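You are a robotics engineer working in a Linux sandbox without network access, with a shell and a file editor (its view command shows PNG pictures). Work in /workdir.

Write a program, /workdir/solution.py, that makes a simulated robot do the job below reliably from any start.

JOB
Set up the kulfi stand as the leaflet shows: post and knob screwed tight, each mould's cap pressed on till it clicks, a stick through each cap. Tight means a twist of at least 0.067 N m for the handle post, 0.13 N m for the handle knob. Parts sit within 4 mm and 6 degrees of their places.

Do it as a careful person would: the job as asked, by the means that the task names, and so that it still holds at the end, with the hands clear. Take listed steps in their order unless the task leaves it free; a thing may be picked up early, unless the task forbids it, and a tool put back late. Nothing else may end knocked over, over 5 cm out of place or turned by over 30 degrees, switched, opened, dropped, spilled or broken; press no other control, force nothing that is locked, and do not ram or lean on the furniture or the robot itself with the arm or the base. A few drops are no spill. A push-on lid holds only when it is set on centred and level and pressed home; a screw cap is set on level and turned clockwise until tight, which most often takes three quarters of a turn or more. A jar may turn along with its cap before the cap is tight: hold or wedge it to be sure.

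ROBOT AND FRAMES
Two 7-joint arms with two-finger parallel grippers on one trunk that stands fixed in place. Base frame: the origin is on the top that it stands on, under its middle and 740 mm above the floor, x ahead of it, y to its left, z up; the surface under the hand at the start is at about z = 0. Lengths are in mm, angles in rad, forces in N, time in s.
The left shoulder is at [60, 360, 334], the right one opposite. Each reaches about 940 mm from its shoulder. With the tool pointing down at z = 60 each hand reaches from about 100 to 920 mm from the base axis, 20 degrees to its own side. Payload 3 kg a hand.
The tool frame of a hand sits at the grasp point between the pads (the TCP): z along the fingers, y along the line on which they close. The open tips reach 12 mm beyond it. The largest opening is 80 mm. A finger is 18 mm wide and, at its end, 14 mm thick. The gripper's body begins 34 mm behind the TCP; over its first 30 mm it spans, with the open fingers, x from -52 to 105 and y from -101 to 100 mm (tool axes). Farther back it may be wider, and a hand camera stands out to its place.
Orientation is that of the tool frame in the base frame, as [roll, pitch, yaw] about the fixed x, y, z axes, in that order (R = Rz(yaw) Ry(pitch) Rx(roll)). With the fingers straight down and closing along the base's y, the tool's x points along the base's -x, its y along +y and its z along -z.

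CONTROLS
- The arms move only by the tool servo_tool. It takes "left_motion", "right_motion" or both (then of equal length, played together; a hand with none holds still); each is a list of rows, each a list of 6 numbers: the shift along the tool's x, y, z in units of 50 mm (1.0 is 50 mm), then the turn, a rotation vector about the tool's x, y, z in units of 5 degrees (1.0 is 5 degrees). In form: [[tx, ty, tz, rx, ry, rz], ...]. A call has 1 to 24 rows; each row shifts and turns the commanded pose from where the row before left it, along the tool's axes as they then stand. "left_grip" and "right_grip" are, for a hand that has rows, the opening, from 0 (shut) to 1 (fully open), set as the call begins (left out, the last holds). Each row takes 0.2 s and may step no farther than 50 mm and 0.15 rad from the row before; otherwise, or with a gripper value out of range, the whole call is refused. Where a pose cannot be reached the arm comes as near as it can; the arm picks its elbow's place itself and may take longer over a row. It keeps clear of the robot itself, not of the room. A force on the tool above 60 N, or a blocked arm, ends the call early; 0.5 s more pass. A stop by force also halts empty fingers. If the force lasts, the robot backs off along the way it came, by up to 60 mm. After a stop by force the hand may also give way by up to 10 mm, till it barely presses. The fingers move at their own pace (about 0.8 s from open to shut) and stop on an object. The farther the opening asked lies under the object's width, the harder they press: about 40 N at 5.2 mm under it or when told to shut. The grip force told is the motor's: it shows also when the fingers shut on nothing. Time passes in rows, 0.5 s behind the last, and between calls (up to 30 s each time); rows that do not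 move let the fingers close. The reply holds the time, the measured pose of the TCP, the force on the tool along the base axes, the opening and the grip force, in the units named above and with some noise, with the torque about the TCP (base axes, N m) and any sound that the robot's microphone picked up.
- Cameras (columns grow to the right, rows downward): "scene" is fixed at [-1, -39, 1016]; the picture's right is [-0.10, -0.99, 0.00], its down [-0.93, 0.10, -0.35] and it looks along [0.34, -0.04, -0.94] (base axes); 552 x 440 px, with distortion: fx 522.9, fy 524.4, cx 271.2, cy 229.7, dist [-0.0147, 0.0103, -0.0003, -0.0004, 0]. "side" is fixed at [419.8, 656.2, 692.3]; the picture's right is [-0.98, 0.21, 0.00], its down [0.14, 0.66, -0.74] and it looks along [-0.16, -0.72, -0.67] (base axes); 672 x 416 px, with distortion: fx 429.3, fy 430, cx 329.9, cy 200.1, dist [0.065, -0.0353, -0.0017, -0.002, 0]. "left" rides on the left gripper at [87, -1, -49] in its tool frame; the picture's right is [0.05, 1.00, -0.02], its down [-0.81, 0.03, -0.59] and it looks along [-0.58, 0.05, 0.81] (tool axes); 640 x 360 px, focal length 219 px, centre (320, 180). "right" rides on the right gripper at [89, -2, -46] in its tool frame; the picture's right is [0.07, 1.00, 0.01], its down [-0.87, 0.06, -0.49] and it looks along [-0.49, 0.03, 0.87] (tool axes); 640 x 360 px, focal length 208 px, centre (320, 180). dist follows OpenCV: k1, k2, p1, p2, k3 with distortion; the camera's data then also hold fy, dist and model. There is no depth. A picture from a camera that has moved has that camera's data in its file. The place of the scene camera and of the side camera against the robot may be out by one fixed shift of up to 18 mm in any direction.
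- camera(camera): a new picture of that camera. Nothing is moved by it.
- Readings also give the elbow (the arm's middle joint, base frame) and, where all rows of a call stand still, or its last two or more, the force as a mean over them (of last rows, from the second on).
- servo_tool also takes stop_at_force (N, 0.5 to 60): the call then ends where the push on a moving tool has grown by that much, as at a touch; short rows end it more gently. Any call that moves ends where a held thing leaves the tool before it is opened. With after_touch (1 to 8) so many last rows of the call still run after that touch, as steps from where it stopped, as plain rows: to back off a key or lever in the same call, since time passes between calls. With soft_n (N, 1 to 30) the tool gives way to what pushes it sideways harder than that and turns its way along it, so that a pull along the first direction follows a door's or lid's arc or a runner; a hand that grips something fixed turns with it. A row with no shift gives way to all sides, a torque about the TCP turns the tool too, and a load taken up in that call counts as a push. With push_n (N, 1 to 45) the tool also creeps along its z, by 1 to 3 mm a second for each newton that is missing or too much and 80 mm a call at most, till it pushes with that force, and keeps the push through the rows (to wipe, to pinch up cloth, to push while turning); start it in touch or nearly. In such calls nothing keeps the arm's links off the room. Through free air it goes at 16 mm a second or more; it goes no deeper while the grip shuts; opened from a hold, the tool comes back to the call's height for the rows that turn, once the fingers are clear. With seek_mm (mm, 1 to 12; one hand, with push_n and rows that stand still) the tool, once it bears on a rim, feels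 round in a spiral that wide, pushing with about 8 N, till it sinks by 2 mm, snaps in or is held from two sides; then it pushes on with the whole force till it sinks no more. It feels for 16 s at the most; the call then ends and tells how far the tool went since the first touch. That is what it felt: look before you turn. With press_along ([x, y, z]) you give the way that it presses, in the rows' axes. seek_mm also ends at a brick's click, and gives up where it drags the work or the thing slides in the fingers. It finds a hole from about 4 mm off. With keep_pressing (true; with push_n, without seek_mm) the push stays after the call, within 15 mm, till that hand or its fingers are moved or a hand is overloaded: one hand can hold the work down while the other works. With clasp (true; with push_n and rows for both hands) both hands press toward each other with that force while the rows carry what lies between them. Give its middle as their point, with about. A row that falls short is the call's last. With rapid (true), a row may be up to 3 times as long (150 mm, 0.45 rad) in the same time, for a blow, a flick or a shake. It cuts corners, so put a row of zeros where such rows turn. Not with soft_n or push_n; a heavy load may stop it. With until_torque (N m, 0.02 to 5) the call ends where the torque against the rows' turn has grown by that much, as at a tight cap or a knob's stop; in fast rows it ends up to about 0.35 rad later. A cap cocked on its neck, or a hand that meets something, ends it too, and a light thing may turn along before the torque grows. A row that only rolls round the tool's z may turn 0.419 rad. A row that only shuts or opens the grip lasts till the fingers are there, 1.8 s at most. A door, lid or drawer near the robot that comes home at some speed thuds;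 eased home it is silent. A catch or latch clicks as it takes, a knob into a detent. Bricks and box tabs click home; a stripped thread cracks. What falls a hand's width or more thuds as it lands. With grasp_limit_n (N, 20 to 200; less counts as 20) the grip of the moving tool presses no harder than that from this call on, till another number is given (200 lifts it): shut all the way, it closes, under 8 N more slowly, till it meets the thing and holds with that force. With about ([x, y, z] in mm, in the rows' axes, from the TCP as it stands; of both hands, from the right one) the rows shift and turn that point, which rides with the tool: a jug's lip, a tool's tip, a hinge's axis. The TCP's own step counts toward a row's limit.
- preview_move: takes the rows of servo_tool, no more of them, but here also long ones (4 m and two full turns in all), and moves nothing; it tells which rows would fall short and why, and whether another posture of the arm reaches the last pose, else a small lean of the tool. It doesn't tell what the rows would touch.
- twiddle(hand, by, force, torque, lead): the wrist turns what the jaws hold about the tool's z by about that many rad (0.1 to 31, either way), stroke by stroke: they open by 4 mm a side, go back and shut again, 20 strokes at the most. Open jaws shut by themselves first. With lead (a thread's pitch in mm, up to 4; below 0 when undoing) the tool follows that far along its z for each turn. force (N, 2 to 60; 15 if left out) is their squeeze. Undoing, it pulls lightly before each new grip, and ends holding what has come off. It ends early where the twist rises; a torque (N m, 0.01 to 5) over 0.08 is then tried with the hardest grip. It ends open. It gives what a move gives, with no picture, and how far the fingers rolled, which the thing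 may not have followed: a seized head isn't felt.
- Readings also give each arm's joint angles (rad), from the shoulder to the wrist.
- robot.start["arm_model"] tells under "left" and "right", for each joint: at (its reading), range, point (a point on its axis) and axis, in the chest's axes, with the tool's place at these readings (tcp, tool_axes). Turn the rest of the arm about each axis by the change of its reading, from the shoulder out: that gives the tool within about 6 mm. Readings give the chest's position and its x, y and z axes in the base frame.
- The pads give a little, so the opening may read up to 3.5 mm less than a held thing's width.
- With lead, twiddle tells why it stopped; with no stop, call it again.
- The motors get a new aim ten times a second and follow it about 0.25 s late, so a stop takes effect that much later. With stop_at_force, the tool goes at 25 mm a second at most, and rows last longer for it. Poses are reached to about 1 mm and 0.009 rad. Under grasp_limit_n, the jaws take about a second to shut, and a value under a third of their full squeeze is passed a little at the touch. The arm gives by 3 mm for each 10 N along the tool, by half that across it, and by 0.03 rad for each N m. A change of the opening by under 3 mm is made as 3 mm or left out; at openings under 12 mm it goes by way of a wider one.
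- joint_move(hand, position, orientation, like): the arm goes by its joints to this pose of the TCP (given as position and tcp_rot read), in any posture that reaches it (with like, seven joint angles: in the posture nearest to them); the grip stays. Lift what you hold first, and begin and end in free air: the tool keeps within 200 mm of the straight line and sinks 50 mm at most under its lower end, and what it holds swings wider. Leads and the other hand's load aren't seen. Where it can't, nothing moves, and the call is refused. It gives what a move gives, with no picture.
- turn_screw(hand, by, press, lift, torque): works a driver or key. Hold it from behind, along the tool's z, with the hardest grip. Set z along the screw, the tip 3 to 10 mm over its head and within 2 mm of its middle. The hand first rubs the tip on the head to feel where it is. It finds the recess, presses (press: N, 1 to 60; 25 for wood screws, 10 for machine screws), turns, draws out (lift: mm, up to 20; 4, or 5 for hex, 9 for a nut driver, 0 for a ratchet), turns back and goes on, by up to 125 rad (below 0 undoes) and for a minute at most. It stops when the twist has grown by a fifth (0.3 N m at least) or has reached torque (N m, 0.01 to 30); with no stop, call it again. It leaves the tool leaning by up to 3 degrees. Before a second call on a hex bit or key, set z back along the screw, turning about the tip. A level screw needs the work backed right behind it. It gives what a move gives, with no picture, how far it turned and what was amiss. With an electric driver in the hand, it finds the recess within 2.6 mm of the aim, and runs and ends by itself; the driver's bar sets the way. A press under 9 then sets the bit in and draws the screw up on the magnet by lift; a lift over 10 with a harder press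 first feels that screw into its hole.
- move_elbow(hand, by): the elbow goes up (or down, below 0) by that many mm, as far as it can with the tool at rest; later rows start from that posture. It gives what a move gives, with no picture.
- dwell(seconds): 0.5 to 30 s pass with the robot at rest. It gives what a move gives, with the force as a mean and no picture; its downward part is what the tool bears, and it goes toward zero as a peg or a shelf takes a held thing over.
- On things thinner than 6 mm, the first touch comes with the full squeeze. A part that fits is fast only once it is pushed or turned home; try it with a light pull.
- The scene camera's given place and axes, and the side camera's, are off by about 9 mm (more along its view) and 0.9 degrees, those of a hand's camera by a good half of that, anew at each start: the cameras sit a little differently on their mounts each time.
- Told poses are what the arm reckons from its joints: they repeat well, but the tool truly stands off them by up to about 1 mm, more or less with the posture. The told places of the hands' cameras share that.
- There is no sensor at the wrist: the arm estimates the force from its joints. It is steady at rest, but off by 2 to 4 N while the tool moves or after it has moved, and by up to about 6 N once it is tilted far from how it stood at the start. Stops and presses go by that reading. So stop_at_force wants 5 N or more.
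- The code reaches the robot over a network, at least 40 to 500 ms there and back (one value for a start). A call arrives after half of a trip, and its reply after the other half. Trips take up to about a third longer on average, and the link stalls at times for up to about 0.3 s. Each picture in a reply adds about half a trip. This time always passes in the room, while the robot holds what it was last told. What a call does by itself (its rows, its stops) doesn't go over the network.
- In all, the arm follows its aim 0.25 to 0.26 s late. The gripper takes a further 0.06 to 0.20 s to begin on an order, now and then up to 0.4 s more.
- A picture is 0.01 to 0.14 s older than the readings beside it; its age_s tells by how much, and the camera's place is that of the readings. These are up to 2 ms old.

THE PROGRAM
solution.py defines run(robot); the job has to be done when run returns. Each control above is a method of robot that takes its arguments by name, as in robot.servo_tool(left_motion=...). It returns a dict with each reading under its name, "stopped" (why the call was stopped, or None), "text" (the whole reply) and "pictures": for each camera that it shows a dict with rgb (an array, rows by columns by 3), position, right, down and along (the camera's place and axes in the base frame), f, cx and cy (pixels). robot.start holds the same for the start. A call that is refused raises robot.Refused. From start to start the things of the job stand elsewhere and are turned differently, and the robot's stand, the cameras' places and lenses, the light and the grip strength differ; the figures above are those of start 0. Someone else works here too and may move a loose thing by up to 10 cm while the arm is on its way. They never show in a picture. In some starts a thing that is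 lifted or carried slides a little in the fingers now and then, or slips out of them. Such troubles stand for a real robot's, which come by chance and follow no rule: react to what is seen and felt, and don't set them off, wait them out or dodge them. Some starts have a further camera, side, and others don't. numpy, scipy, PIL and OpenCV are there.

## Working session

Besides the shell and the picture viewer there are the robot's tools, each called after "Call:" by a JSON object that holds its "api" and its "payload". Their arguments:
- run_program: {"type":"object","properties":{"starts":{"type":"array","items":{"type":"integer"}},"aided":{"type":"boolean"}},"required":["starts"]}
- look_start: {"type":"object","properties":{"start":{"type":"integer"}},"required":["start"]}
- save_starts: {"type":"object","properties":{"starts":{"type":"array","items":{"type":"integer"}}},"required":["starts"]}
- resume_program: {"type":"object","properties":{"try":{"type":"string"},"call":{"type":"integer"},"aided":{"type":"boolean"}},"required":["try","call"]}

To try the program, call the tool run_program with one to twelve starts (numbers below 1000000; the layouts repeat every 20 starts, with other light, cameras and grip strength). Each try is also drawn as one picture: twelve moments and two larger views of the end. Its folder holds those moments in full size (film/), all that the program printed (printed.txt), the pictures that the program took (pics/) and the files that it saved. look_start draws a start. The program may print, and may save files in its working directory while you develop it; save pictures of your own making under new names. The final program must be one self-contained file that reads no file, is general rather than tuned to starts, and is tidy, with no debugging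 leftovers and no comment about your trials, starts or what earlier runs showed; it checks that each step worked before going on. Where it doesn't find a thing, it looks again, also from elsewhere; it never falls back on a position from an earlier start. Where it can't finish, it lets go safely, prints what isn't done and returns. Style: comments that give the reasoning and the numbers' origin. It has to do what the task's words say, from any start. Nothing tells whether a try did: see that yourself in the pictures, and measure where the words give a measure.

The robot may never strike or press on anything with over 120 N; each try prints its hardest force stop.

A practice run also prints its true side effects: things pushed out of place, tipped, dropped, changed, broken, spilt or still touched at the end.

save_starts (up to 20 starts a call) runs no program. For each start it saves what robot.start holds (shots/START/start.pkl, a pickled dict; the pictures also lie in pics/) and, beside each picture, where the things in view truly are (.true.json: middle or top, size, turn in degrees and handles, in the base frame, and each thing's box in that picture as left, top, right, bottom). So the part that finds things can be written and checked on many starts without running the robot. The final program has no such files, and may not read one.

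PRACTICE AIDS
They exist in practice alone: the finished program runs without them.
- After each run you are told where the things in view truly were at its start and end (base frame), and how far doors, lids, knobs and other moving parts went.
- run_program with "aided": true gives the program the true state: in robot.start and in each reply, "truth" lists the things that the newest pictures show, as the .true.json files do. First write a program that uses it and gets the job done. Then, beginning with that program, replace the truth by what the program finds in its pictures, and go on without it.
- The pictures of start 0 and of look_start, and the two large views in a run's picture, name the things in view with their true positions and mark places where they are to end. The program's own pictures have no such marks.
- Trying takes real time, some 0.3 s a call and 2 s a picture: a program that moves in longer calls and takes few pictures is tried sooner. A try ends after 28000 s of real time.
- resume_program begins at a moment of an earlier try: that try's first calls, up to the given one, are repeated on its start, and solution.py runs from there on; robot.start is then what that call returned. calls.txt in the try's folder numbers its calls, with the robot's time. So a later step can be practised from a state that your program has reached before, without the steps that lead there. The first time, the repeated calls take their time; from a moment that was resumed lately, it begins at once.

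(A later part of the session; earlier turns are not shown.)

```bash
cd /workdir; cat dev/ev; cat dev/build; cat dev/bexp; cat dev/hooks.txt; cat /tmp/w/exp.py; for s in 61 62 65 149 150 57; do echo == $s; cat runs/047_start$s/printed.txt | head -60; done
```

```text
#!/bin/bash
# ev RUN from n [pattern]
awk -v a=$2 '{ if (match($0,/^\[[0-9]+/)) n=substr($0,2,RLENGTH-1)+0; if (n>=a) print }' /workdir/runs/$1/log.txt | grep -E "${4:-DROP|note_fallen.*= .|TROUBLE|choose_grasp|seize.*=|confirm|lower|FAILED|set_upright.*=}" | sed -E 's/\(V(,V)*\) //; s/ +/ /g; s/\[ /[/g; s/ \]/]/g; s/ [0-9]+s\]/]/; s/([0-9]{2,}\.[0-9])[0-9]/\1/g; s/(seize [a-z]+) .* = /\1 /' | cut -c1-170 | uniq -f1 | head -$3
#!/bin/bash
# build [final]
cd /workdir/dev; cat p1_motion.py p2_vision.py p3_job.py > /tmp/w/lib.py
if [ "$1" = final ]; then cp /tmp/w/lib.py ../solution.py; else
{ cat /tmp/w/lib.py; echo; echo "_HOOKS = r'''"; cat hooks.txt; echo "'''"; cat hook.py; } > ../solution.py; fi
python3 -m py_compile ../solution.py && (python3 -m pyflakes /tmp/w/lib.py 2>/dev/null; wc -l /tmp/w/lib.py)
rm -rf ../__pycache__
#!/bin/bash
cd /workdir/dev; { cat p1_motion.py p2_vision.py p3_job.py /tmp/w/exp.py; echo; echo "_HOOKS = r'''"; cat hooks.txt; echo "'''"; cat hook.py; } > ../solution.py; python3 -c "compile(open('../solution.py').read(),'s','exec')"
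_res = lambda s, r, *a: _short(r)
_wrap(Job, 'find_stand', 1, lambda s, r: f'{s.stand.place} {s.scale} {_err(s.stand)} room {np.degrees(heading(s.room.axes[:, 0])):.0f}')
_wrap(Job, 'calibrate', 1, lambda s, r, a: f'{a.mount * [1, 1, 1, 57, 57, 57]} {s.stand.place} {s.scale[0]:.3f} {_err(s.stand)}\n     {_loose(s)}')
_wrap(Job, 'add', 1)
_wrap(Job, 'confirm', 0, lambda s, r, k, a, n: f'{s.fitted[k, n].likeness:.2f} off {s.fitted[k, n].place[:3] - s.seat_foot(k, n)} {_err(s.fitted[k, n])} {r}')
_wrap(Job, 'survey', 0, lambda s, r, *a: f'{len(r)} ' + _loose(s))
_wrap(Job, 'choose_part', 0, _res)
_wrap(Job, 'take', 0, lambda s, r, *a: f'open {r.opening:.1f} w {r.held.width:.1f} held {r.held.place}')
_wrap(Job, 'nearest', 0, lambda s, r, *a: f'{r.place} {r.likeness:.2f} {_err(r)}')
_wrap(Job, 'choose_grasp', 0, lambda s, r, *a: f'{r[0]} {"ROLLED " + str(r[1][1][-1]) if r[1] else ""}' if r else 'None')
_wrap(Job, 'bring', 0, lambda s, r, a, g: f'{_short(r)} held {a.held.place * [1, 1, 1, 57, 57, 57]}')
_wrap(Job, 'track_stand', 0, lambda s, r, a: f'{r:.2f} {s.stand.place[[0, 1, 2, 5]] * [1, 1, 1, 57.3]} {_err(s.stand)}')
for _n in ('lower', 'over_handle'): _wrap(Job, _n, 0, _res)
for _n in ('tighten', 'turn_stand', 'recover', 'withdraw'): _wrap(Job, _n, 1)
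_wrap(Job, 'press_home', 1)
_wrap(Arm, 'way_out', 0, lambda s, r, *a: f'{s.name} {r and len(r[0])}')
_wrap(Arm, 'swing', 0, lambda s, r, w: f'{r} {s.joints}')
_play = Arm.play
def _checked_play(arm, poses, *a, **k):
    q = arm.joints[None]
    for p in poses: q = arm.solve(q, p[None])[0]
    r = _play(arm, poses, *a, **k)
    if not r and np.abs(q[0] - arm.joints).max() > 0.12: log('   joints off', arm.name, poses[-1], q[0], arm.joints)
    return r
Arm.play = _checked_play
_obj = Arm.objection
def _told(arm, poses):
    r = _obj(arm, poses)
    if r and len(poses) > 1: log('   robot says no', arm.name, poses[-1], r.split('short:')[-1].replace(', ', ',')[:150])
    return r
Arm.objection = _told
_wrap(Arm, 'retreat', 0, lambda s, r, *a: f'{s.name} {len(r[0])} {r[0][-1]} crowd {s.crowding(r[1][None])}')
_wrap(Job, 'put_back', 0)
def _pose(p): return f'{p.middle} ax {p.axes[:, 2]} l {p.likeness:.2f} {"F" if p.fallen else ""} {_err(p)}'
_wrap(Job, 'note_fallen', 0, lambda s, r, *a: ' '.join(map(_pose, r)))
_wrap(Job, 'set_upright', 1, lambda s, r, a: f'{s.tried[-1]}')
_wrap(Job, 'seize', 1, lambda s, r, a, *b: f'{a.pose} open {a.opening:.1f} upright {upright_lean(a.held):.2f}')
_wrap(Job, 'search', 0, lambda s, r, k: f'{s.searched.get(k)} {s.mishaps.get(k)}')
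_feel = Arm.feel
def _felt(arm, poses):
    r = _feel(arm, poses)
    if arm.held and arm.held.kind is STICK: log('< lower stick', r, f'= {arm.pose[2] - poses[-1][2] - 3:.1f}')
    return r
Arm.feel = _felt


def run(robot):
    job = Job(robot)
    job.persist(job.get_bearings)
    rng = np.random.default_rng(int(abs(job.stand.position[1]) * 100))
    plan = {MOULD: [rng.integers(6)], CAP: list(rng.choice(5, 2, False)), STICK: list(rng.choice(6, 2, False))}
    bring = job.bring

    def dropping(arm, again):
        kind = arm.held.kind
        n = HANDLING[kind].count - len(job.free_seats(kind))
        if n not in plan.get(kind, []):
            return bring(arm, again)
        plan[kind].remove(n)
        if arm.cornered or arm.twisted():
            job.get_clear(arm)
        job.use(arm, job.stand.position)
        seat, pose = job.choose_seat(arm, kind, job.placings(arm, kind, upright_lean(arm.held))) or (0, np.r_[job.stand.position, arm.pose[3:]])
        h = job.travel_height(arm)
        way = arm.route(arm.pose, np.r_[pose[:2], h, pose[3:]], h)
        k = int(1 + rng.random() ** 1.5 * (len(way) - 2))
        arm.play(way[:k])
        if kind is CAP:
            tip = line(arm.pose, np.r_[arm.pose[:2], arm.pose[2] + 40, arm.pose[3], min(arm.pose[4] + 1.1, 1.6)])
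            while len(tip) > 1 and not arm.may_follow(tip): tip = tip[:-1]
            arm.play(tip)
            arm.grip(arm.opening + 5)
        else:
            arm.play(way[k:k + 1], arm.opening + 8)
        log('DROP', kind.name, arm.position)
        arm.grip(0)
        raise Trouble('left the tool')

    job.bring = dropping
    free = job.free_seats
    job.wanted = lambda kind: len(free(kind)) - sum(arm.held.kind is kind for arm in job.arms if arm.held)
    job.free_seats = lambda k: [s for s in free(k) if k not in (CAP, STICK) or ({CAP: MOULD, STICK: CAP}[k], s) in job.fitted]
    for kind in HANDLING:
        while job.free_seats(kind):
            if not job.persist(job.add, kind, attempts=9):
                print('FAILED', kind.name)
                log('FAILED', kind.name)
                job.persist(job.recover, attempts=2)
                job.persist(lambda: [job.put_back(a) for a in job.arms], attempts=2)
                job.fruitless, job.placed, job.tried = 0, None, []
                job.searched[kind] = 6
                if kind in TIGHT:
                    return
                break
    job.persist(job.withdraw, attempts=3)
== 61
Setback: stopped in row 1 (left hand): the held thing left the tool; the commanded pose is now the measured one
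Setback: left the tool
Setback: the right hand can't get at a mould that way
Setback: the right hand can't get at a mould that way
Setback: a mould did not go in
Setback: a mould did not go in
Setback: a mould has to be taken anew
Setback: the right arm fell short
Setback: left the tool
Setback: the left arm fell short
Setback: the right hand can't get at a cap that way
Setback: left the tool
Setback: the left arm fell short
Setback: no cap was found that a hand can get at
Setback: no cap was found that a hand can get at
Setback: no cap was found that a hand can get at
Setback: no cap was found that a hand can get at
Setback: no cap was found that a hand can get at
Setback: no cap was found that a hand can get at
Setback: no cap was found that a hand can get at
Setback: no cap was found that a hand can get at
Setback: no cap was found that a hand can get at
FAILED cap
Setback: left the tool
Setback: a stick is no longer where it was
Setback: stopped in row 10 (right hand): the force on the tool passed its limit at 89 N (the readings are from after the stop); the commanded pose is now the measured one
Setback: left the tool
== 62
Setback: left the tool
Setback: stopped in row 5 (left hand): the force on the tool passed its limit at 60 N (the readings are from after the stop); the commanded pose is now the measured one
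Setback: stopped in row 2 (left hand): the force on the tool passed its limit at 69 N (the readings are from after the stop); the commanded pose is now the measured one
Setback: a mould did not go in
Setback: a mould did not go in
Setback: a mould has to be taken anew
Setback: the stand is not to be seen
Setback: no mould was found that a hand can get at
Setback: no mould was found that a hand can get at
Setback: no mould was found that a hand can get at
Setback: no mould was found that a hand can get at
Setback: no mould was found that a hand can get at
Setback: no mould was found that a hand can get at
Setback: no mould was found that a hand can get at
Setback: no mould was found that a hand can get at
Setback: no mould was found that a hand can get at
FAILED mould
Setback: left the tool
Setback: left the tool
Setback: the stand is not to be seen
Setback: left the tool
Setback: the hand met something beside a stick
Setback: a stick has to be taken anew
Setback: the left arm fell short
Setback: left the tool
Setback: a stick is not in its place
== 65
Setback: left the tool
Setback: the hand met something beside a mould
Setback: the grip missed a mould
Setback: a mould did not go in
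Setback: a mould did not go in
Setback: a mould has to be taken anew
Setback: stopped in row 9 (right hand): the arm was blocked (hand on something outside); the commanded pose is now the measured one
Setback: left the tool
Setback: left the tool
Setback: stopped in row 4 (right hand): the held thing left the tool; the commanded pose is now the measured one
Setback: left the tool
== 149
Setback: stopped in row 3 (left hand): the held thing left the tool; the commanded pose is now the measured one
Setback: left the tool
Setback: no mould was found that a hand can get at
Setback: no mould was found that a hand can get at
Setback: no mould was found that a hand can get at
Setback: no mould was found that a hand can get at
Setback: no mould was found that a hand can get at
Setback: no mould was found that a hand can get at
Setback: no mould was found that a hand can get at
Setback: no mould was found that a hand can get at
Setback: no mould was found that a hand can get at
FAILED mould
Setback: the right hand can't get at a cap that way
Setback: stopped in row 3 (right hand): the held thing left the tool; the commanded pose is now the measured one
Setback: stopped in row 10 (right hand): the held thing left the tool; the commanded pose is now the measured one
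Setback: stopped in row 1 (right hand): the held thing left the tool; the commanded pose is now the measured one
Setback: the hand met something beside a cap
Setback: there is no bare place for a cap
Setback: a cap has to be taken anew
Setback: left the tool
Setback: the stand has been moved
Setback: left the tool
Setback: the hand met something beside a stick
Setback: left the tool
Setback: the hand met something beside a stick
Setback: the hand met something beside a stick
== 150
Setback: stopped in row 6 (left hand): the held thing left the tool; the commanded pose is now the measured one
Setback: a post has to be taken anew
Setback: a post is no longer where it was
Setback: a post is no longer where it was
Setback: a post has to be taken anew
Setback: the left arm fell short
Setback: a mould did not go in
Setback: the stand is not to be seen
Setback: the stand is not to be seen
Setback: the stand is not to be seen
Setback: the stand is not to be seen
Setback: the stand is not to be seen
Setback: the stand is not to be seen
Setback: the stand is not to be seen
Setback: the stand is not to be seen
FAILED mould
Setback: the stand has been moved
Setback: the stand is not to be seen
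Setback: the stand is not to be seen
Setback: the stand is not to be seen
Setback: the stand is not to be seen
Setback: the stand is not to be seen
Setback: the stand is not to be seen
Setback: the stand is not to be seen
Setback: the stand is not to be seen
FAILED cap
Setback: the right arm can't get there
Setback: the right arm can't get there
Setback: the right arm can't get there
Setback: the right arm can't get there
Setback: the right arm can't get there
== 57
Setback: a knob is no longer where it was
Setback: a knob is no longer where it was
Setback: stopped (right hand): the force on the tool passed its limit at 60 N (the readings are from after the stop); the commanded pose is now the measured one
Setback: stopped in row 4 (left hand): the held thing left the tool; the commanded pose is now the measured one
Setback: the stand is not to be seen
Setback: the stand is not to be seen
Setback: the stand is not to be seen
Setback: the stand is not to be seen
Setback: the stand is not to be seen
Setback: the stand is not to be seen
Setback: the stand is not to be seen
Setback: the stand is not to be seen
FAILED mould
Setback: the stand is not to be seen
Setback: left the tool
```

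```bash
cd /workdir; cat dev/hook.py; cat /tmp/w/st.py; cat dev/calls.py; ls runs/047_start57
```

```text
# ======== development hook ========
import pickle, time, traceback, functools
np.set_printoptions(precision=2, suppress=True, linewidth=220)
_LOG = open('log.txt', 'w'); _S = dict(clock=0, n=0, truth=[], rec=[], job=None, depth=0)
def log(*a): print(f"[{_S['n']} {_S['clock']:.0f}s]", *a, file=_LOG, flush=True)
class _Spy:
    def __init__(s, robot): s._r = robot; s.start = robot.start; s.Refused = robot.Refused; _S['rec'].append(('start', {}, robot.start))
    def __getattr__(s, name):
        f = getattr(s._r, name)
        def call(**k):
            try: d = f(**k)
            except s.Refused as e:
                _S['rec'].append((name, k, str(e))); log('REFUSED', name, e); raise
            _S['n'] += 1; _S['clock'] = d.get('clock', _S['clock'])
            if d.get('truth'): _S['truth'] = d['truth']
            e = dict(d)
            if e.get('pictures'): e['pictures'] = {c: dict(p, rgb=cv2.imencode('.png', p['rgb'], [cv2.IMWRITE_PNG_COMPRESSION, 1])[1] if _KEEP else None) for c, p in e['pictures'].items()}
            _S['rec'].append((name, k, e))
            if d.get('stopped'): log('   stopped:', str(d['stopped'])[:110])
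            if d.get('heard'): log('   heard:', d['heard'])
            return d
        return call
_KEEP = False
def _short(x):
    if isinstance(x, Arm): return x.name
    if isinstance(x, Kind): return x.name
    if isinstance(x, Part): return f'{x.kind.name}{x.position}'
    if callable(x): return ''
    if isinstance(x, View): return 'V'
    if isinstance(x, list) and len(x) > 8: return '..'
    if isinstance(x, (list, tuple)): return '(' + ','.join(_short(y) for y in x[:4]) + ')'
    if isinstance(x, np.ndarray) and x.ndim > 1: return str(x[-1])
    if isinstance(x, float): return f'{x:.2f}'
    return str(x)
def _wrap(cls, name, before=False, after=None):
    f = getattr(cls, name)
    @functools.wraps(f)
    def g(self, *a, **k):
        if before: log('>', name, *map(_short, a))
        try: r = f(self, *a, **k)
        except Trouble as e:
            if not hasattr(e, 'told'):
                e.told = 1; log('!! TROUBLE', e, 'in', '/'.join(fr.name for fr in traceback.extract_tb(e.__traceback__) if fr.name != 'g'))
            raise
        if after: log('<', name, *map(_short, a), '=', after(self, r, *a))
        return r
    setattr(cls, name, g)
_NAMES = {'stand': 'kulfi stand', 'mould': 'kulfi mould', 'stick': 'kulfi stick', 'post': 'handle post', 'knob': 'handle knob', 'cap': 'kulfi mould cap'}
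def _err(part):
    c = part.at(UP * (33.5 if part.kind is STAND else part.kind.height / 2))
    T = [t for t in _S['truth'] if t['name'] == _NAMES[part.kind.name] and span(c - t['centre']) < 30]
    return '' if not T else 'err' + str((c - min(T, key=lambda t: span(c - t['centre']))['centre']).round(1))
def _loose(job):
    return ' | '.join(f'{k.name} ' + ' '.join(f'({p.position[0]:.0f},{p.position[1]:.0f},{p.position[2]:.0f}:{p.likeness:.2f})' for p in job.loose if p.kind is k) for k in HANDLING if any(p.kind is k for p in job.loose))
exec(_HOOKS)
_run = run
def run(robot):
    t = time.time()
    try: _run(_Spy(robot))
    except Exception: log(traceback.format_exc()); raise
    finally:
        log('END real', round(time.time() - t), 'cpu', round(time.process_time()), 'pics', sum(r[0] == 'camera' for r in _S['rec']))
        pickle.dump(_S['rec'], open('rec.pkl', 'wb'))
"""state of an experiment run at a call (cached), as a Job of the current lib"""
import sys,pickle,os; sys.path[:0]=['/workdir/dev','/tmp/w']
import numpy as np, cv2, replay, lib as M, types
np.set_printoptions(precision=2,suppress=True,linewidth=200)
def state(run,until):
    f=f'/tmp/w/st_{run}_{until}.pkl'
    if not os.path.exists(f):
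        O=replay.module(run); O.log=lambda *a:None; jobs=[]; init=O.Job.__init__
        def keep(s,r): init(s,r); jobs.append(s)
        O.Job.__init__=keep; last=[]; lr=O.Job.look_round
        def look_round(s,*a,**k): last[:]=[lr(s,*a,**k)]; return last[0]
        O.Job.look_round=look_round
        try: O.run(replay.Replay(run,until))
        except replay.Stop: pass
        j=jobs[0]; P=lambda p:(p.kind.name,p.place,p.rest_axes,p.likeness,p.fallen)
        pickle.dump(dict(stand=j.stand.place,scale=j.scale,room=j.room.__dict__,loose=[P(p) for p in j.loose],fitted={(k.name,s):P(p) for (k,s),p in j.fitted.items()},
            arms=[({k:getattr(a,k) for k in 'joints opening position axes pose aim aim_axes mount source'.split()},a.held and P(a.held)) for a in j.arms],working=j.working.name,
            views=[v.__dict__ for v in last[0]],start=j.robot.start),open(f,'wb'))
    d=pickle.load(open(f,'rb')); K={k.name:k for k in M.HANDLING}
    r=types.SimpleNamespace(start=d['start'],preview_move=lambda **k:{'text':''},Refused=KeyError); j=M.Job(r)
    j.stand.place[:]=d['stand']; j.scale[:]=d['scale']; j.room.__dict__.update(d['room']); j.stand.likeness=1
    def mk(p,holder=None):
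        q=M.Part(K[p[0]],p[1][:3],j.scale,holder); q.place[:],q.rest_axes,q.likeness,q.fallen=p[1:]; return q
    j.loose=[mk(p) for p in d['loose']]; j.fitted={(K[k],s):mk(p,j.stand) for (k,s),p in d['fitted'].items()}
    for a,(s,h) in zip(j.arms,d['arms']): a.__dict__.update(s); a.held=h and mk(h,a)
    j.working=getattr(j,d['working']); j.views=[]
    for s in d['views']: v=M.View.__new__(M.View); v.__dict__.update(s); j.views.append(v)
    return j
def img(v): return np.ascontiguousarray(np.nan_to_num(v.colours-15).clip(0,255).astype(np.uint8)[...,::-1])
def crops(views,point,half=60,size=260,parts=()):
    out=[]
    for v in views:
        c=np.round(v.pixels(np.array(point,float))).astype(int).clip(0,[640,360]); k=size/2/half
        im=cv2.resize(cv2.copyMakeBorder(img(v),half,half,half,half,0)[c[1]:c[1]+2*half,c[0]:c[0]+2*half],(size,size),interpolation=cv2.INTER_CUBIC)
        for p in parts:
            for q in v.pixels(p.at(M.outline(p.look,(v.eye-p.position)@p.axes/p.scale,30)[0])): cv2.circle(im,tuple(np.round((q-c+half+.5)*k).astype(int)),1,(0,0,255),-1)
        out.append(im)
    return np.hstack(out)
import sys; sys.path.insert(0,'/workdir/dev')
import numpy as np, replay
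np.set_printoptions(precision=2,suppress=True,linewidth=250)
run,a,b=sys.argv[1],int(sys.argv[2]),int(sys.argv[3]); n=0
for name,k,d in replay.load(run)[1:]:
    if isinstance(d,str): continue
    n+=1
    if a<=n<=b:
        h=k.get('hand') or k.get('camera') or ('left' if 'left_motion' in k else 'right')
        if name=='camera': print(n,'camera',d['file'].split('/')[-1])
        elif name=='preview_move': print(n,'preview',d['text'][-150:].replace('\n',' ') if 'short' in d['text'] else '')
        else: print(n,name[:5],h[0],len(k.get(h+'_motion',[])),*[f'{x[-4:]}={v:.2f}' for x,v in k.items() if isinstance(v,(int,float))],'p',d[h+'_position'],'F',d[h+'_ft_force'],'o',d[h+'_opening'],d[h+'_finger_force'],*(['q',np.array(d[h+'_joint angles'])] if len(sys.argv)>4 else []),'STOP' if d['stopped'] else '',d.get('heard',''))
calls.txt
film
film.png
log.txt
pics
printed.txt
rec.pkl
solution.py
```

```bash
cd /workdir; dev/ev 047_start57 0 70 'DROP|TROUBLE|choose_grasp|seize.*=|confirm|lower|FAILED|track_stand|nearest|swing'
```

```text
[105] < nearest post [206.9 230.1 46.5] = [206.9 230.2 1.12 0. 0. 0.] 0.98 err[-0.1 0.2 0.4]
[107] < choose_grasp left False post[206.9 230.2 1.12] = [206.9 230.2 70.5 -0.26 0.7] 
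[116] < seize left [207.3 230.1 70.7 -0.26 0.7] open 16.5 upright 0.70
[123] < track_stand = 0.11 [292.7 -2.25 -7.31 32.9] err[-0.3 0.8 -0.]
[125] < track_stand = 0.38 [293.0 -2.21 -7.31 33.0] err[0. 0.8 -0.]
[128] < lower left [292.9 -2.46 126.4 -0.65 0.7] 16 = -1.56
[139] < track_stand = 0.24 [292.7 -2.29 -7.31 32.8] err[-0.2 -0.3 -0.]
[218] < track_stand = 12.3 [291.0 -1.88 -7.31 42.2] err[0.1 0.1 -0.]
[218] < confirm post left 0 = 0.00 off [0. 0. 0.] err[0.1 0.1 -0.1] True
[227] < nearest knob [162.9 235.5 13.3] = [163. 235.5 0.39 0. 0. 0.] 0.84 err[-0. 0.6 -0.4]
[229] < choose_grasp left False knob[163. 235.5 0.39] = [163. 235.5 22.5 -1.05 0.7] 
[233] !! TROUBLE a knob is no longer where it was in take
[246] !! TROUBLE a knob is no longer where it was in nearest
[262] < nearest knob [240.6 251.9 14.6] = [240.8 252.1 -0.24 0. 0. 0.] 0.81 err[-0.1 0.2 -1.1]
[268] < choose_grasp right False knob[240.8 252.1 -0.24] = [240.8 252.1 21.8 2.62 0.1] 
[276] < seize right [240.3 251.6 22.7 2.62 0.1] open 30.5 upright 0.10
[282] !! TROUBLE stopped (right hand): the force on the tool passed its limit at 60 N (the readings are from after the stop); the commanded pose is now the measured one i
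[291] < track_stand = 0.57 [291.4 -1.5 -7.31 42.3] err[0.4 0.5 -0.]
[301] < lower right [291.5 -1.37 160.7 0.92 0.1] 16 = -3.65
[311] < track_stand = 0.78 [291.7 -1.09 -7.31 42.0] err[0.7 0.9 -0.]
[405] < track_stand = 6.45 [292.5 0.29 -7.31 46.3] err[0.5 0.3 -0.]
[405] < confirm knob right 0 = 0.00 off [0. 0. 0.] err[0.5 0.3 1.8] True
[414] < nearest mould [440.7 29.3 37.4] = [441.3 29.5 -7.92 0. 0. 0.] 0.99 err[0.4 0.6 -0.2]
[416] < choose_grasp right False mould[441.3 29.5 -7.92] = [441.3 29.5 73.5 0.79 0.45] 
[422] < seize right [441.2 29.4 73.9 0.79 0.45] open 43.1 upright 0.45
[428] < track_stand = 0.53 [292.4 0.03 -7.31 46.6] err[0.4 0. -0.]
[430] < track_stand = 0.62 [292.7 -0.1 -7.31 46.2] err[0.8 -0.1 -0.]
[435] < lower right [312. -62.0 81.8 -0.26 0.46] 16 = 0.44
[445] < track_stand = 0.83 [292.9 0.79 -7.31 46.5] err[-0.1 0.8 -0.]
[445] < confirm mould right 4 = 0.88 off [0.1 -0.07 -1.28] err[0.4 1. -0.9] True
[459] < nearest mould [346. 338.8 45.6] = [346.0 338.8 1.36 0. 0. 0.] 0.97 err[0. -0.2 0.1]
[461] < choose_grasp left False mould[346.0 338.8 1.36] = [346.0 338.8 82.8 -0.13 0.45] 
[470] < seize left [346. 339.2 82.2 -0.13 0.45] open 42.8 upright 0.45
[472] !! TROUBLE stopped in row 4 (left hand): the held thing left the tool; the commanded pose is now the measured one in bring/get_clear/rise/_checked_play/play
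[507] < nearest mould [234.9 435.3 16.0] = [243.1 391.3 14.8 -0.06 -0.01 -0.03] 0.72 err[0.8 -0.7 2.1]
[509] < choose_grasp left False mould[243.1 391.3 14.8] = [227.7 472.0 17.1 1.76 0.8] 
[517] < seize left [227.7 472.4 16. 1.75 0.8] open 42.6 upright -0.75
[528] !! TROUBLE the stand is not to be seen in track_stand
[577] FAILED mould
[630] < nearest cap [370.8 -354.0 10.0] = [370.6 -354.4 0.59 0.02 0.02 0.] 0.98 
[632] < choose_grasp right False cap[370.6 -354.4 0.59] = [371.0 -354.7 16.1 -0.04 0.2] 
[640] < seize right [370.8 -354.1 16. -0.04 0.2] open 49.0 upright 0.22
[647] < track_stand = 0.70 [293.0 0.23 -7.31 46.6] err[0.1 0.2 -0.]
[649] !! TROUBLE the stand is not to be seen in track_stand
[657] < track_stand = 0.25 [292.8 0.63 -7.31 46.5] err[-0.2 0.6 -0.]
[667] < lower right [311.6 -61.4 97.7 -0.79 0.23] 14 = -0.31
[682] < track_stand = 0.66 [292.6 0.95 -7.31 46.2] err[0.7 1. -0.]
[682] < confirm cap right 4 = 0.75 off [-0.05 0.49 -1.78] True
[693] < nearest stick [455.1 -322.1 69.1] = [455.2 -322.0 0.69 0. 0. 0.] 0.75 err[0.3 -0. 0.1]
[695] < choose_grasp right False stick[455.2 -322.0 0.69] = [455.2 -322.0 119.6 0.92 0.3] 
[704] < seize right [455.5 -321.3 120.2 0.91 0.3] open 6.2 upright 0.30
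[708] DROP stick [421.9 -204.3 308.1]
[709] !! TROUBLE left the tool in add/place/dropping
[746] < nearest stick [384.2 -117.2 5.34] = [359.0 -53.3 4.69 0. 0. -0.] 0.87 err[0.1 1. 1.1]
[748] < choose_grasp left False stick[359.0 -53.3 4.69] = [377.5 -100.3 16.5 -1.19 0.] 
[757] < seize left [377.3 -100.6 13.2 -1.19 0.] open 4.5 upright 1.58
[765] < track_stand = 0.38 [292.5 0.74 -7.31 46.2] err[0.5 0.7 -0.]
[776] < lower stick False = -3.4
[785] < track_stand = 0.36 [292.7 0.83 -7.31 46.2] err[0.8 0.8 -0.]
[785] < confirm stick left 4 = 0.84 off [0.05 -0.61 -1.51] err[0. 0.8 -0.5] True
```

```bash
cd /workdir; python3 dev/calls.py 047_start57 274 290 q | cut -c1-220; awk '/^\[27[0-9]|^\[28[0-9]/' runs/047_start57/log.txt | cut -c1-300; python3 dev/calls.py 047_start57 517 535 | cut -c1-200
```

```text
274 servo r 2 p [241.3, 252.5, 49.3] F [-0.3, 0.1, 0.7] o 45.1 0.1 q [ 0.57  0.95  0.83  1.76 -1.01  0.94 -0.72]  
275 servo r 6 orce=7.00 p [240.2, 251.6, 22.6] F [-2.9, 1.1, 1.4] o 45.1 0.2 q [ 0.59  1.    0.8   1.73 -1.03  0.92 -0.72]  
276 servo r 1 grip=0.00 p [240.3, 251.6, 22.7] F [-2.8, 1.1, 1.0] o 30.5 59.4 q [ 0.59  1.    0.8   1.74 -1.03  0.92 -0.72]  
277 servo r 3 p [241.1, 252.2, 48.8] F [-0.9, 0.8, 0.3] o 30.5 59.0 q [ 0.56  0.96  0.85  1.76 -1.02  0.95 -0.72]  
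278 servo r 7 p [240.9, 251.5, 210.6] F [0.4, 2.3, 0.2] o 30.5 59.0 q [ 0.42  0.72  1.06  1.78 -0.8   1.15 -0.84]  
279 preview 
280 preview 
281 servo r 13 p [291.4, -1.9, 184.9] F [-2.5, 2.4, 1.4] o 30.5 59.3 q [-0.84  0.26  1.82  2.55 -0.42  0.8  -0.12]  
282 joint r 0 p [286.6, -4.1, 163.2] F [-0.6, 0.5, 1.6] o 30.5 59.0 q [-0.7   0.21  1.68  2.58 -0.39  0.72 -0.14] STOP 
283 servo r 3 p [286.6, -4.0, 163.2] F [-0.4, 0.5, 1.1] o 30.5 59.0 q [-0.7   0.21  1.68  2.58 -0.39  0.72 -0.14]  
284 servo r 4 p [287.1, -3.4, 209.5] F [-0.3, 1.3, 1.3] o 30.5 59.0 q [-0.92  0.37  1.93  2.54 -0.5   0.9  -0.07]  
285 joint r 0 p [286.7, -3.5, 209.1] F [-0.5, 1.5, 2.6] o 30.5 59.2 q [ 0.96 -0.14  0.06  2.56 -0.04  0.81 -0.4 ]  
286 preview 
287 servo r 8 p [302.6, 96.9, 210.0] F [-1.9, -0.1, 1.9] o 30.5 59.0 q [ 1.04  0.38  0.05  1.83 -0.02  1.48  0.01]  
288 camera 326_right.png
289 preview 
290 servo r 6 p [324.9, -0.6, 218.4] F [-1.5, 1.7, 1.1] o 30.5 59.0 q [ 0.94  0.02 -0.01  2.32  0.01  1.1   0.  ]  
[270 391s]    joints off right [240.86 252.19  48.08   2.62   0.1 ] [ 1.06  0.72  0.25  1.81 -0.42  0.69 -1.03] [ 0.56  0.96  0.84  1.76 -1.01  0.93 -0.73]
[274 394s] > seize right knob[240.71 252.     0.95] [240.71 252.    23.05   2.62   0.1 ]
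[276 398s] < seize right knob[240.71 252.     0.95] [240.71 252.    23.05   2.62   0.1 ] = [240.3  251.6   22.7    2.62   0.1 ] open 30.5 upright 0.10
[277 399s] < take knob = open 30.5 w 32.6 held [-1.95 -0.   21.66  0.    0.    0.  ]
[278 401s] REFUSED joint_move it found no way there; nothing moved
[279 401s] REFUSED joint_move it found no way there; nothing moved
[282 406s]    stopped: stopped (right hand): the force on the tool passed its limit at 60 N (the readings are from after the stop); t
[282 406s] !! TROUBLE stopped (right hand): the force on the tool passed its limit at 60 N (the readings are from after the stop); the commanded pose is now the measured one in bring/straighten/joint_move
[282 406s] > recover
[285 413s] > add knob
517 servo l 1 grip=0.00 p [227.7, 472.4, 16.0] F [-2.8, -1.4, -0.2] o 42.6 58.8  
518 servo l 4 p [227.2, 472.5, 60.3] F [-1.8, -1.3, 0.4] o 42.6 58.6  
519 servo l 8 p [244.6, 483.0, 270.4] F [-1.9, -2.0, -1.1] o 42.6 59.6  
520 joint l 0 p [244.6, 483.5, 270.3] F [-2.2, -1.8, -0.8] o 42.6 59.4  
521 preview 
522 servo l 24 p [321.0, -2.1, 269.9] F [0.0, 1.5, 0.0] o 42.6 59.0  
523 servo l 2 p [322.1, -1.8, 269.9] F [-0.7, 1.4, 0.5] o 42.6 58.8  
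524 camera 573_left.png
525 joint l 0 p [322.1, -1.8, 270.3] F [-0.1, 0.7, 0.8] o 42.6 59.1  
526 preview 
527 servo l 6 p [308.5, -98.7, 269.3] F [0.1, 1.3, 1.2] o 42.6 58.7  
528 camera 577_left.png
529 servo l 3 p [308.5, -98.7, 269.4] F [0.2, 1.2, 1.3] o 42.6 59.1  
530 preview 
531 servo l 6 p [322.0, -1.3, 270.0] F [0.3, 1.3, -2.4] o 42.6 58.7  
532 camera 581_left.png
533 preview 
534 servo l 6 p [309.2, -98.9, 270.9] F [-0.1, 2.2, -0.2] o 42.6 58.5  
535 camera 584_left.png
```

```bash
cd /workdir; dev/ev 047_start150 0 60 'DROP|TROUBLE|choose_grasp|seize.*=|confirm|lower|FAILED|track_stand|nearest|swing|bring'; cat dev/replay.py
```

```text
[152] < nearest post [258.6 257.9 46.4] = [258.8 257.9 1.72 0. 0. 0.] 0.99 err[-0.2 -0. -0.4]
[154] < choose_grasp left False post[258.8 257.9 1.72] = [258.8 257.9 70.6 -0.52 0.6] 
[160] < seize left [259.2 258.5 70. -0.52 0.6] open 16.8 upright 0.60
[165] !! TROUBLE stopped in row 6 (left hand): the held thing left the tool; the commanded pose is now the measured one in bring/travel/_checked_play/play
[203] < nearest post [340.1 197.2 33.6] = [303.6 171.4 33.7 -0.02 0.03 0.] 0.94 err[0.3 0.3 1.2]
[204] < choose_grasp right False post[303.6 171.4 33.7] = [342.0 198.5 42.4 3.06 0.3] 
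[211] < seize right [342.4 198.3 42.2 3.06 0.31] open 15.2 upright 1.87
[243] !! TROUBLE a post has to be taken anew in add/place
[284] < nearest post [297.9 -220.8 11.8] = [336.2 -197.8 10.8 -0.02 0.03 0.01] 0.98 err[-0.7 0.7 1.6]
[285] < choose_grasp left False post[336.2 -197.8 10.8] = [276.5 -232.3 17.5 0.52 0.] 
[288] !! TROUBLE a post is no longer where it was in take
[304] !! TROUBLE a post is no longer where it was in nearest
[323] < nearest post [273.5 -282.0 12.3] = [316.7 -269.1 9.81 0. -0.02 -0.] 0.92 err[-0.6 1.1 1.]
[324] < choose_grasp left False post[316.7 -269.1 9.81] = [271.4 -281.4 17.6 0.26 -0.15] 
[330] < seize left [271. -281.7 17.9 0.27 -0.15] open 15.2 upright 1.39
[353] !! TROUBLE a post has to be taken anew in add/place
[377] < nearest post [288.0 377.7 46.6] = [288.0 377.8 1.34 0. 0. 0.] 0.99 err[0.1 0.8 -0.7]
[379] < choose_grasp left False post[288.0 377.8 1.34] = [288.0 377.8 70.3 0.65 0.6] 
[386] < seize left [288.5 378. 71. 0.65 0.6] open 16.4 upright 0.60
[393] < track_stand = 0.34 [320.8 38.4 -6.2 28.0] err[-0.2 1.4 -0.2]
[395] < track_stand = 0.41 [320.8 37.9 -6.2 28.1] err[-0.2 0.9 -0.2]
[397] < bring left False = (0,[321.1 37.7 121.9 -1.05 0.6]) held [-38.9 -0. 57.6 0. 0. 0.]
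[399] < lower left [321.1 37.7 127.6 -1.05 0.6] 16 = -2.65
[410] < track_stand = 0.85 [320.4 38.6 -6.2 27.8] err[-0.5 0.6 -0.2]
[485] < track_stand = 11.3 [321.1 39.0 -6.2 18.3] err[0.1 1. -0.2]
[485] < confirm post left 0 = 0.00 off [0. 0. 0.] err[0.1 1. 0.2] True
[496] < nearest knob [219.8 331.0 13.8] = [219.9 331.2 0.72 0. 0. 0.] 0.88 err[-0.1 0.3 -1.2]
[498] < choose_grasp left False knob[219.9 331.2 0.72] = [219.9 331.2 22.6 1. 0.9] 
[504] !! TROUBLE the left arm fell short in seize/_felt/feel/_checked_play/play
[511] < swing [0.31 -0.22 0. 2.63 0.3 1.17 0.43] = True [0.31 -0.22 0. 2.63 0.3 1.18 0.43]
[522] < nearest knob [219.8 331.1 14.1] = [219.9 331.1 1.11 0. 0. 0.] 0.87 err[-0.1 0.1 -0.8]
[524] < choose_grasp left False knob[219.9 331.1 1.11] = [219.9 331.1 23.0 -0.61 0.7] 
[533] < seize left [219.6 331.2 22.7 -0.6 0.7] open 30.4 upright 0.70
[540] < track_stand = 0.35 [320.9 38.9 -6.2 18.1] err[-0. 0.9 -0.2]
[542] < track_stand = 0.77 [320.7 38.6 -6.2 18.0] err[-0.2 0.7 -0.2]
[544] < bring left False = (0,[320.9 39.1 153.6 -0.52 0.7]) held [-14.2 0. 16.6 0. 0. 0.]
[546] < lower left [320.9 39.1 160.9 -0.52 0.7] 16 = -3.34
[557] < track_stand = 0.81 [321.7 38.8 -6.2 18.5] err[-0.3 0.9 -0.2]
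[663] < track_stand = 10.5 [321.7 39.1 -6.2 9.26] err[-0.3 1.1 -0.2]
[663] < confirm knob left 0 = 0.00 off [0. 0. 0.] err[-0.3 1.1 0.8] True
[674] < nearest mould [393.7 358.3 46.0] = [393.4 358.3 1.72 0. 0. 0.] 0.97 err[-0.5 0.4 0.1]
[676] < choose_grasp left False mould[393.4 358.3 1.72] = [393.4 358.3 82.5 0. 0.45] 
[683] < seize left [394.1 358.5 82.6 0.01 0.46] open 43.6 upright 0.46
[690] < track_stand = 0.51 [321.6 38.7 -6.2 9.38] err[-0.4 0.8 -0.2]
[692] < track_stand = 4.12 [321.3 38.3 -6.2 12.2] err[-0.6 0.4 -0.2]
[695] < bring left False = (3,[258.2 27.2 81.9 -1.96 0.46]) held [-34.1 -0.4 71.5 0.09 -0.3 0.05]
[698] < lower left [258.2 27.2 81.9 -1.96 0.46] 16 = 6.08
[698] !! TROUBLE a mould did not go in in add/place
[707] !! TROUBLE the stand is not to be seen in track_stand
[756] FAILED mould
[782] < nearest cap [306.5 -403.8 7.92] = [307.4 -403.1 -1.86 0.06 0.02 0.] 0.96 
[784] < choose_grasp right False cap[307.4 -403.1 -1.86] = [307.7 -404.1 14.8 -1.27 0.45] 
[792] < seize right [308.2 -405.5 16.2 -1.27 0.45] open 49.2 upright 0.28
[800] < track_stand = 81.6 [374.8 81.8 -6.2 21.3] err[-1.1 -3.2 -0.2]
[800] !! TROUBLE the stand has been moved in bring/check
[812] !! TROUBLE the stand is not to be seen in track_stand
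[861] FAILED cap
[862] !! TROUBLE the right arm can't get there in put_back/travel
[866] < swing [0.9 0.14 0. 2.13 -0. 1.37 0.] = True [0.88 0.14 0.02 2.13 -0. 1.37 0.]
[866] !! TROUBLE the right arm can't get there in put_back/travel
"""Feeds a recorded run's replies back to a program, or lists its pictures."""
import pickle, glob, numpy as np, cv2, types, importlib.util
def folder(run): return sorted(glob.glob(f'/workdir/runs/*{run}'))[-1]
def load(run):
    D = folder(run); rec = pickle.load(open(D + '/rec.pkl', 'rb'))
    files = sorted((f for f in glob.glob(D + '/pics/*.png') if not f.split('/')[-1].startswith('000_')), key=lambda f: int(f.split('/')[-1].split('_')[0]))
    it = iter(files)
    for name, k, d in rec[1:]:
        if name == 'camera': d['file'] = next(it, None)
    return rec
def fill(d):
    if 'file' in d: return dict(d, pictures={c: dict(p, rgb=cv2.imread(d['file'])[..., ::-1].copy()) for c, p in d['pictures'].items()})
    return d
class Stop(BaseException): pass
class Replay:
    class Refused(Exception): pass
    def __init__(s, run, until=1e9): s.rec = load(run); s.start = s.rec[0][2]; s.i = 0; s.n = 0; s.until = until
    def __getattr__(s, name):
        def call(**k):
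            if s.n >= s.until: raise Stop()
            s.i += 1; nm, kk, d = s.rec[s.i]; assert nm == name, (s.i, nm, name)
            if isinstance(d, str): raise s.Refused(d)
            s.n += 1
            return fill(d)
        return call
def module(run):
    src = open(folder(run) + '/solution.py').read().split("\n_HOOKS = ")[0]; M = types.ModuleType('old'); exec(compile(src, 'old', 'exec'), M.__dict__); return M
def state(run, until):
    M = module(run); j = M.Job(Replay(run, until))
    try: j.assemble()
    except Stop: pass
    return M, j
def views(M, run, a, b, mounts):
    """Views of calls a..b, made by module M."""
    rec = load(run); r = types.SimpleNamespace(start=rec[0][2]); arms = {h: M.Arm(r, h, M.Room()) for h in ('left', 'right')}; out = []; n = 0
    for name, k, d in rec[1:]:
        if isinstance(d, str): continue
        n += 1
        for h, arm in arms.items():
            if h + '_joint angles' in d: arm.read(d)
        if name == 'camera' and a <= n <= b and k['camera'] in arms:
            arm = arms[k['camera']]; arm.mount = mounts[arm.name]; r.camera = lambda camera, d=d: fill(d)
            v = arm.view(); v.n = n; v.truth = d.get('truth'); v.pose = arm.pose; v.arm = arm.name; out.append(v)
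    return out
```

```bash
cd /workdir; python3 dev/calls.py 047_start150 680 707 q | cut -c1-200; python3 dev/calls.py 047_start150 499 505 q | cut -c1-200;
```

```text
680 servo l 2 p [392.5, 358.2, 113.1] F [1.1, 1.2, -2.2] o 55.6 0.2 q [ 0.12  0.05 -0.12  2.63  0.01  0.91 -0.01]  
681 servo l 2 p [393.5, 358.6, 113.0] F [1.5, 1.1, -2.7] o 55.6 0.2 q [ 0.12  0.05 -0.12  2.63  0.01  0.91 -0.01]  
682 servo l 7 orce=7.00 p [394.0, 358.5, 82.6] F [2.2, 1.2, -2.2] o 55.6 0.1 q [ 0.12  0.15 -0.11  2.62  0.03  0.82 -0.02]  
683 servo l 1 grip=0.00 p [394.1, 358.5, 82.6] F [2.0, 0.5, -1.8] o 43.6 61.5 q [ 0.12  0.15 -0.11  2.62  0.03  0.84 -0.01]  
684 servo l 3 p [393.9, 358.3, 111.0] F [0.5, 0.3, -4.2] o 43.6 62.2 q [ 0.12  0.07 -0.12  2.62  0.02  0.91 -0.01]  
685 servo l 6 p [393.7, 358.6, 268.3] F [2.3, 0.7, -3.7] o 43.6 61.8 q [ 0.11 -0.29 -0.11  2.51 -0.02  1.38  0.03]  
686 preview 
687 preview 
688 servo l 19 p [258.0, 28.1, 243.5] F [2.2, 0.2, -3.1] o 43.6 62.2 q [ 0.72 -0.19  0.45  2.49 -0.27  1.17 -0.66]  
689 joint l 0 p [258.2, 28.4, 243.6] F [1.3, -0.3, -2.7] o 43.6 61.7 q [ 1.13 -0.17  0.05  2.48 -0.34  1.19 -0.6 ]  
690 camera 746_left.png
691 servo l 5 p [258.1, 27.6, 145.2] F [1.4, 0.9, -2.8] o 43.6 61.8 q [ 1.1   0.04  0.06  2.54 -0.41  0.94 -0.5 ]  
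692 camera 748_left.png
693 servo l 2 p [258.3, 26.8, 139.7] F [1.5, 0.9, -2.5] o 43.6 61.9 q [ 1.1   0.06  0.06  2.54 -0.43  0.92 -0.49]  
694 servo l 2 p [258.3, 26.8, 139.6] F [1.0, 1.0, -2.6] o 43.6 61.3 q [ 1.1   0.06  0.06  2.54 -0.42  0.92 -0.49]  
695 servo l 2 p [257.9, 28.0, 139.7] F [1.1, 1.0, -2.6] o 43.6 61.7 q [ 1.09  0.05  0.06  2.54 -0.43  0.92 -0.49]  
696 servo l 23 orce=7.00 p [258.7, 27.4, 108.3] F [1.5, 0.0, -2.4] o 12.4 0.0 q [ 1.09  0.14  0.05  2.53 -0.46  0.85 -0.45] STOP 
697 servo l 17 orce=7.00 p [257.9, 27.4, 87.9] F [2.1, -0.6, -1.4] o 0.0 46.9 q [ 1.09  0.2   0.05  2.53 -0.49  0.8  -0.41] STOP 
698 servo l 12 orce=7.00 p [258.8, 26.5, 88.0] F [1.5, -0.1, -0.6] o 0.0 46.8 q [ 1.08  0.2   0.05  2.53 -0.49  0.81 -0.42] STOP 
699 servo l 3 p [258.7, 26.6, 88.0] F [1.6, -0.1, -0.7] o 0.0 46.7 q [ 1.08  0.2   0.05  2.53 -0.49  0.81 -0.41]  
700 servo l 1 grip=0.17 p [258.3, 25.3, 89.6] F [1.0, -1.3, 2.0] o 7.6 0.1 q [ 1.08  0.2   0.05  2.53 -0.48  0.8  -0.42]  
701 servo l 5 p [257.9, 26.5, 189.4] F [1.0, 0.0, -3.1] o 8.0 0.0 q [ 1.07 -0.06  0.09  2.52 -0.37  1.05 -0.55]  
702 preview 
703 servo l 13 grip=1.00 p [361.1, 42.0, 219.2] F [-0.1, -3.3, -4.0] o 10.4 0.0 q [ 0.87 -0.   -0.06  2.34  0.01  1.1  -0.  ]  
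704 camera 761_left.png
705 preview 
706 servo l 6 grip=1.00 p [338.1, -56.1, 202.2] F [1.7, 0.2, -4.3] o 10.8 0.0 q [ 1.    0.34 -0.02  1.91  0.    1.44 -0.  ]  
707 camera 764_left.png
499 joint l 0 p [314.7, 322.7, 203.7] F [2.6, 0.0, -2.5] o 80.0 0.2 q [ 0.15 -0.33 -0.    2.75  0.    1.27  0.01]  
500 preview 
501 servo l 16 grip=0.55 p [219.8, 332.0, 48.6] F [2.0, 1.1, -3.3] o 44.0 0.1 q [-0.04  0.19 -0.21  2.94  0.76  0.94 -0.02]  
502 camera 552_left.png
503 servo l 2 p [220.2, 331.0, 49.0] F [2.0, 1.1, -3.2] o 44.0 0.0 q [-0.04  0.19 -0.21  2.94  0.76  0.94 -0.02]  
504 servo l 6 orce=7.00 p [220.2, 331.0, 49.0] F [2.0, 1.1, -3.1] o 44.0 0.0 q [-0.04  0.19 -0.21  2.94  0.76  0.94 -0.02]  
505 servo l 3 p [220.2, 331.0, 49.0] F [1.9, 1.1, -3.1] o 44.0 0.1 q [-0.04  0.19 -0.21  2.94  0.76  0.94 -0.02]  
```

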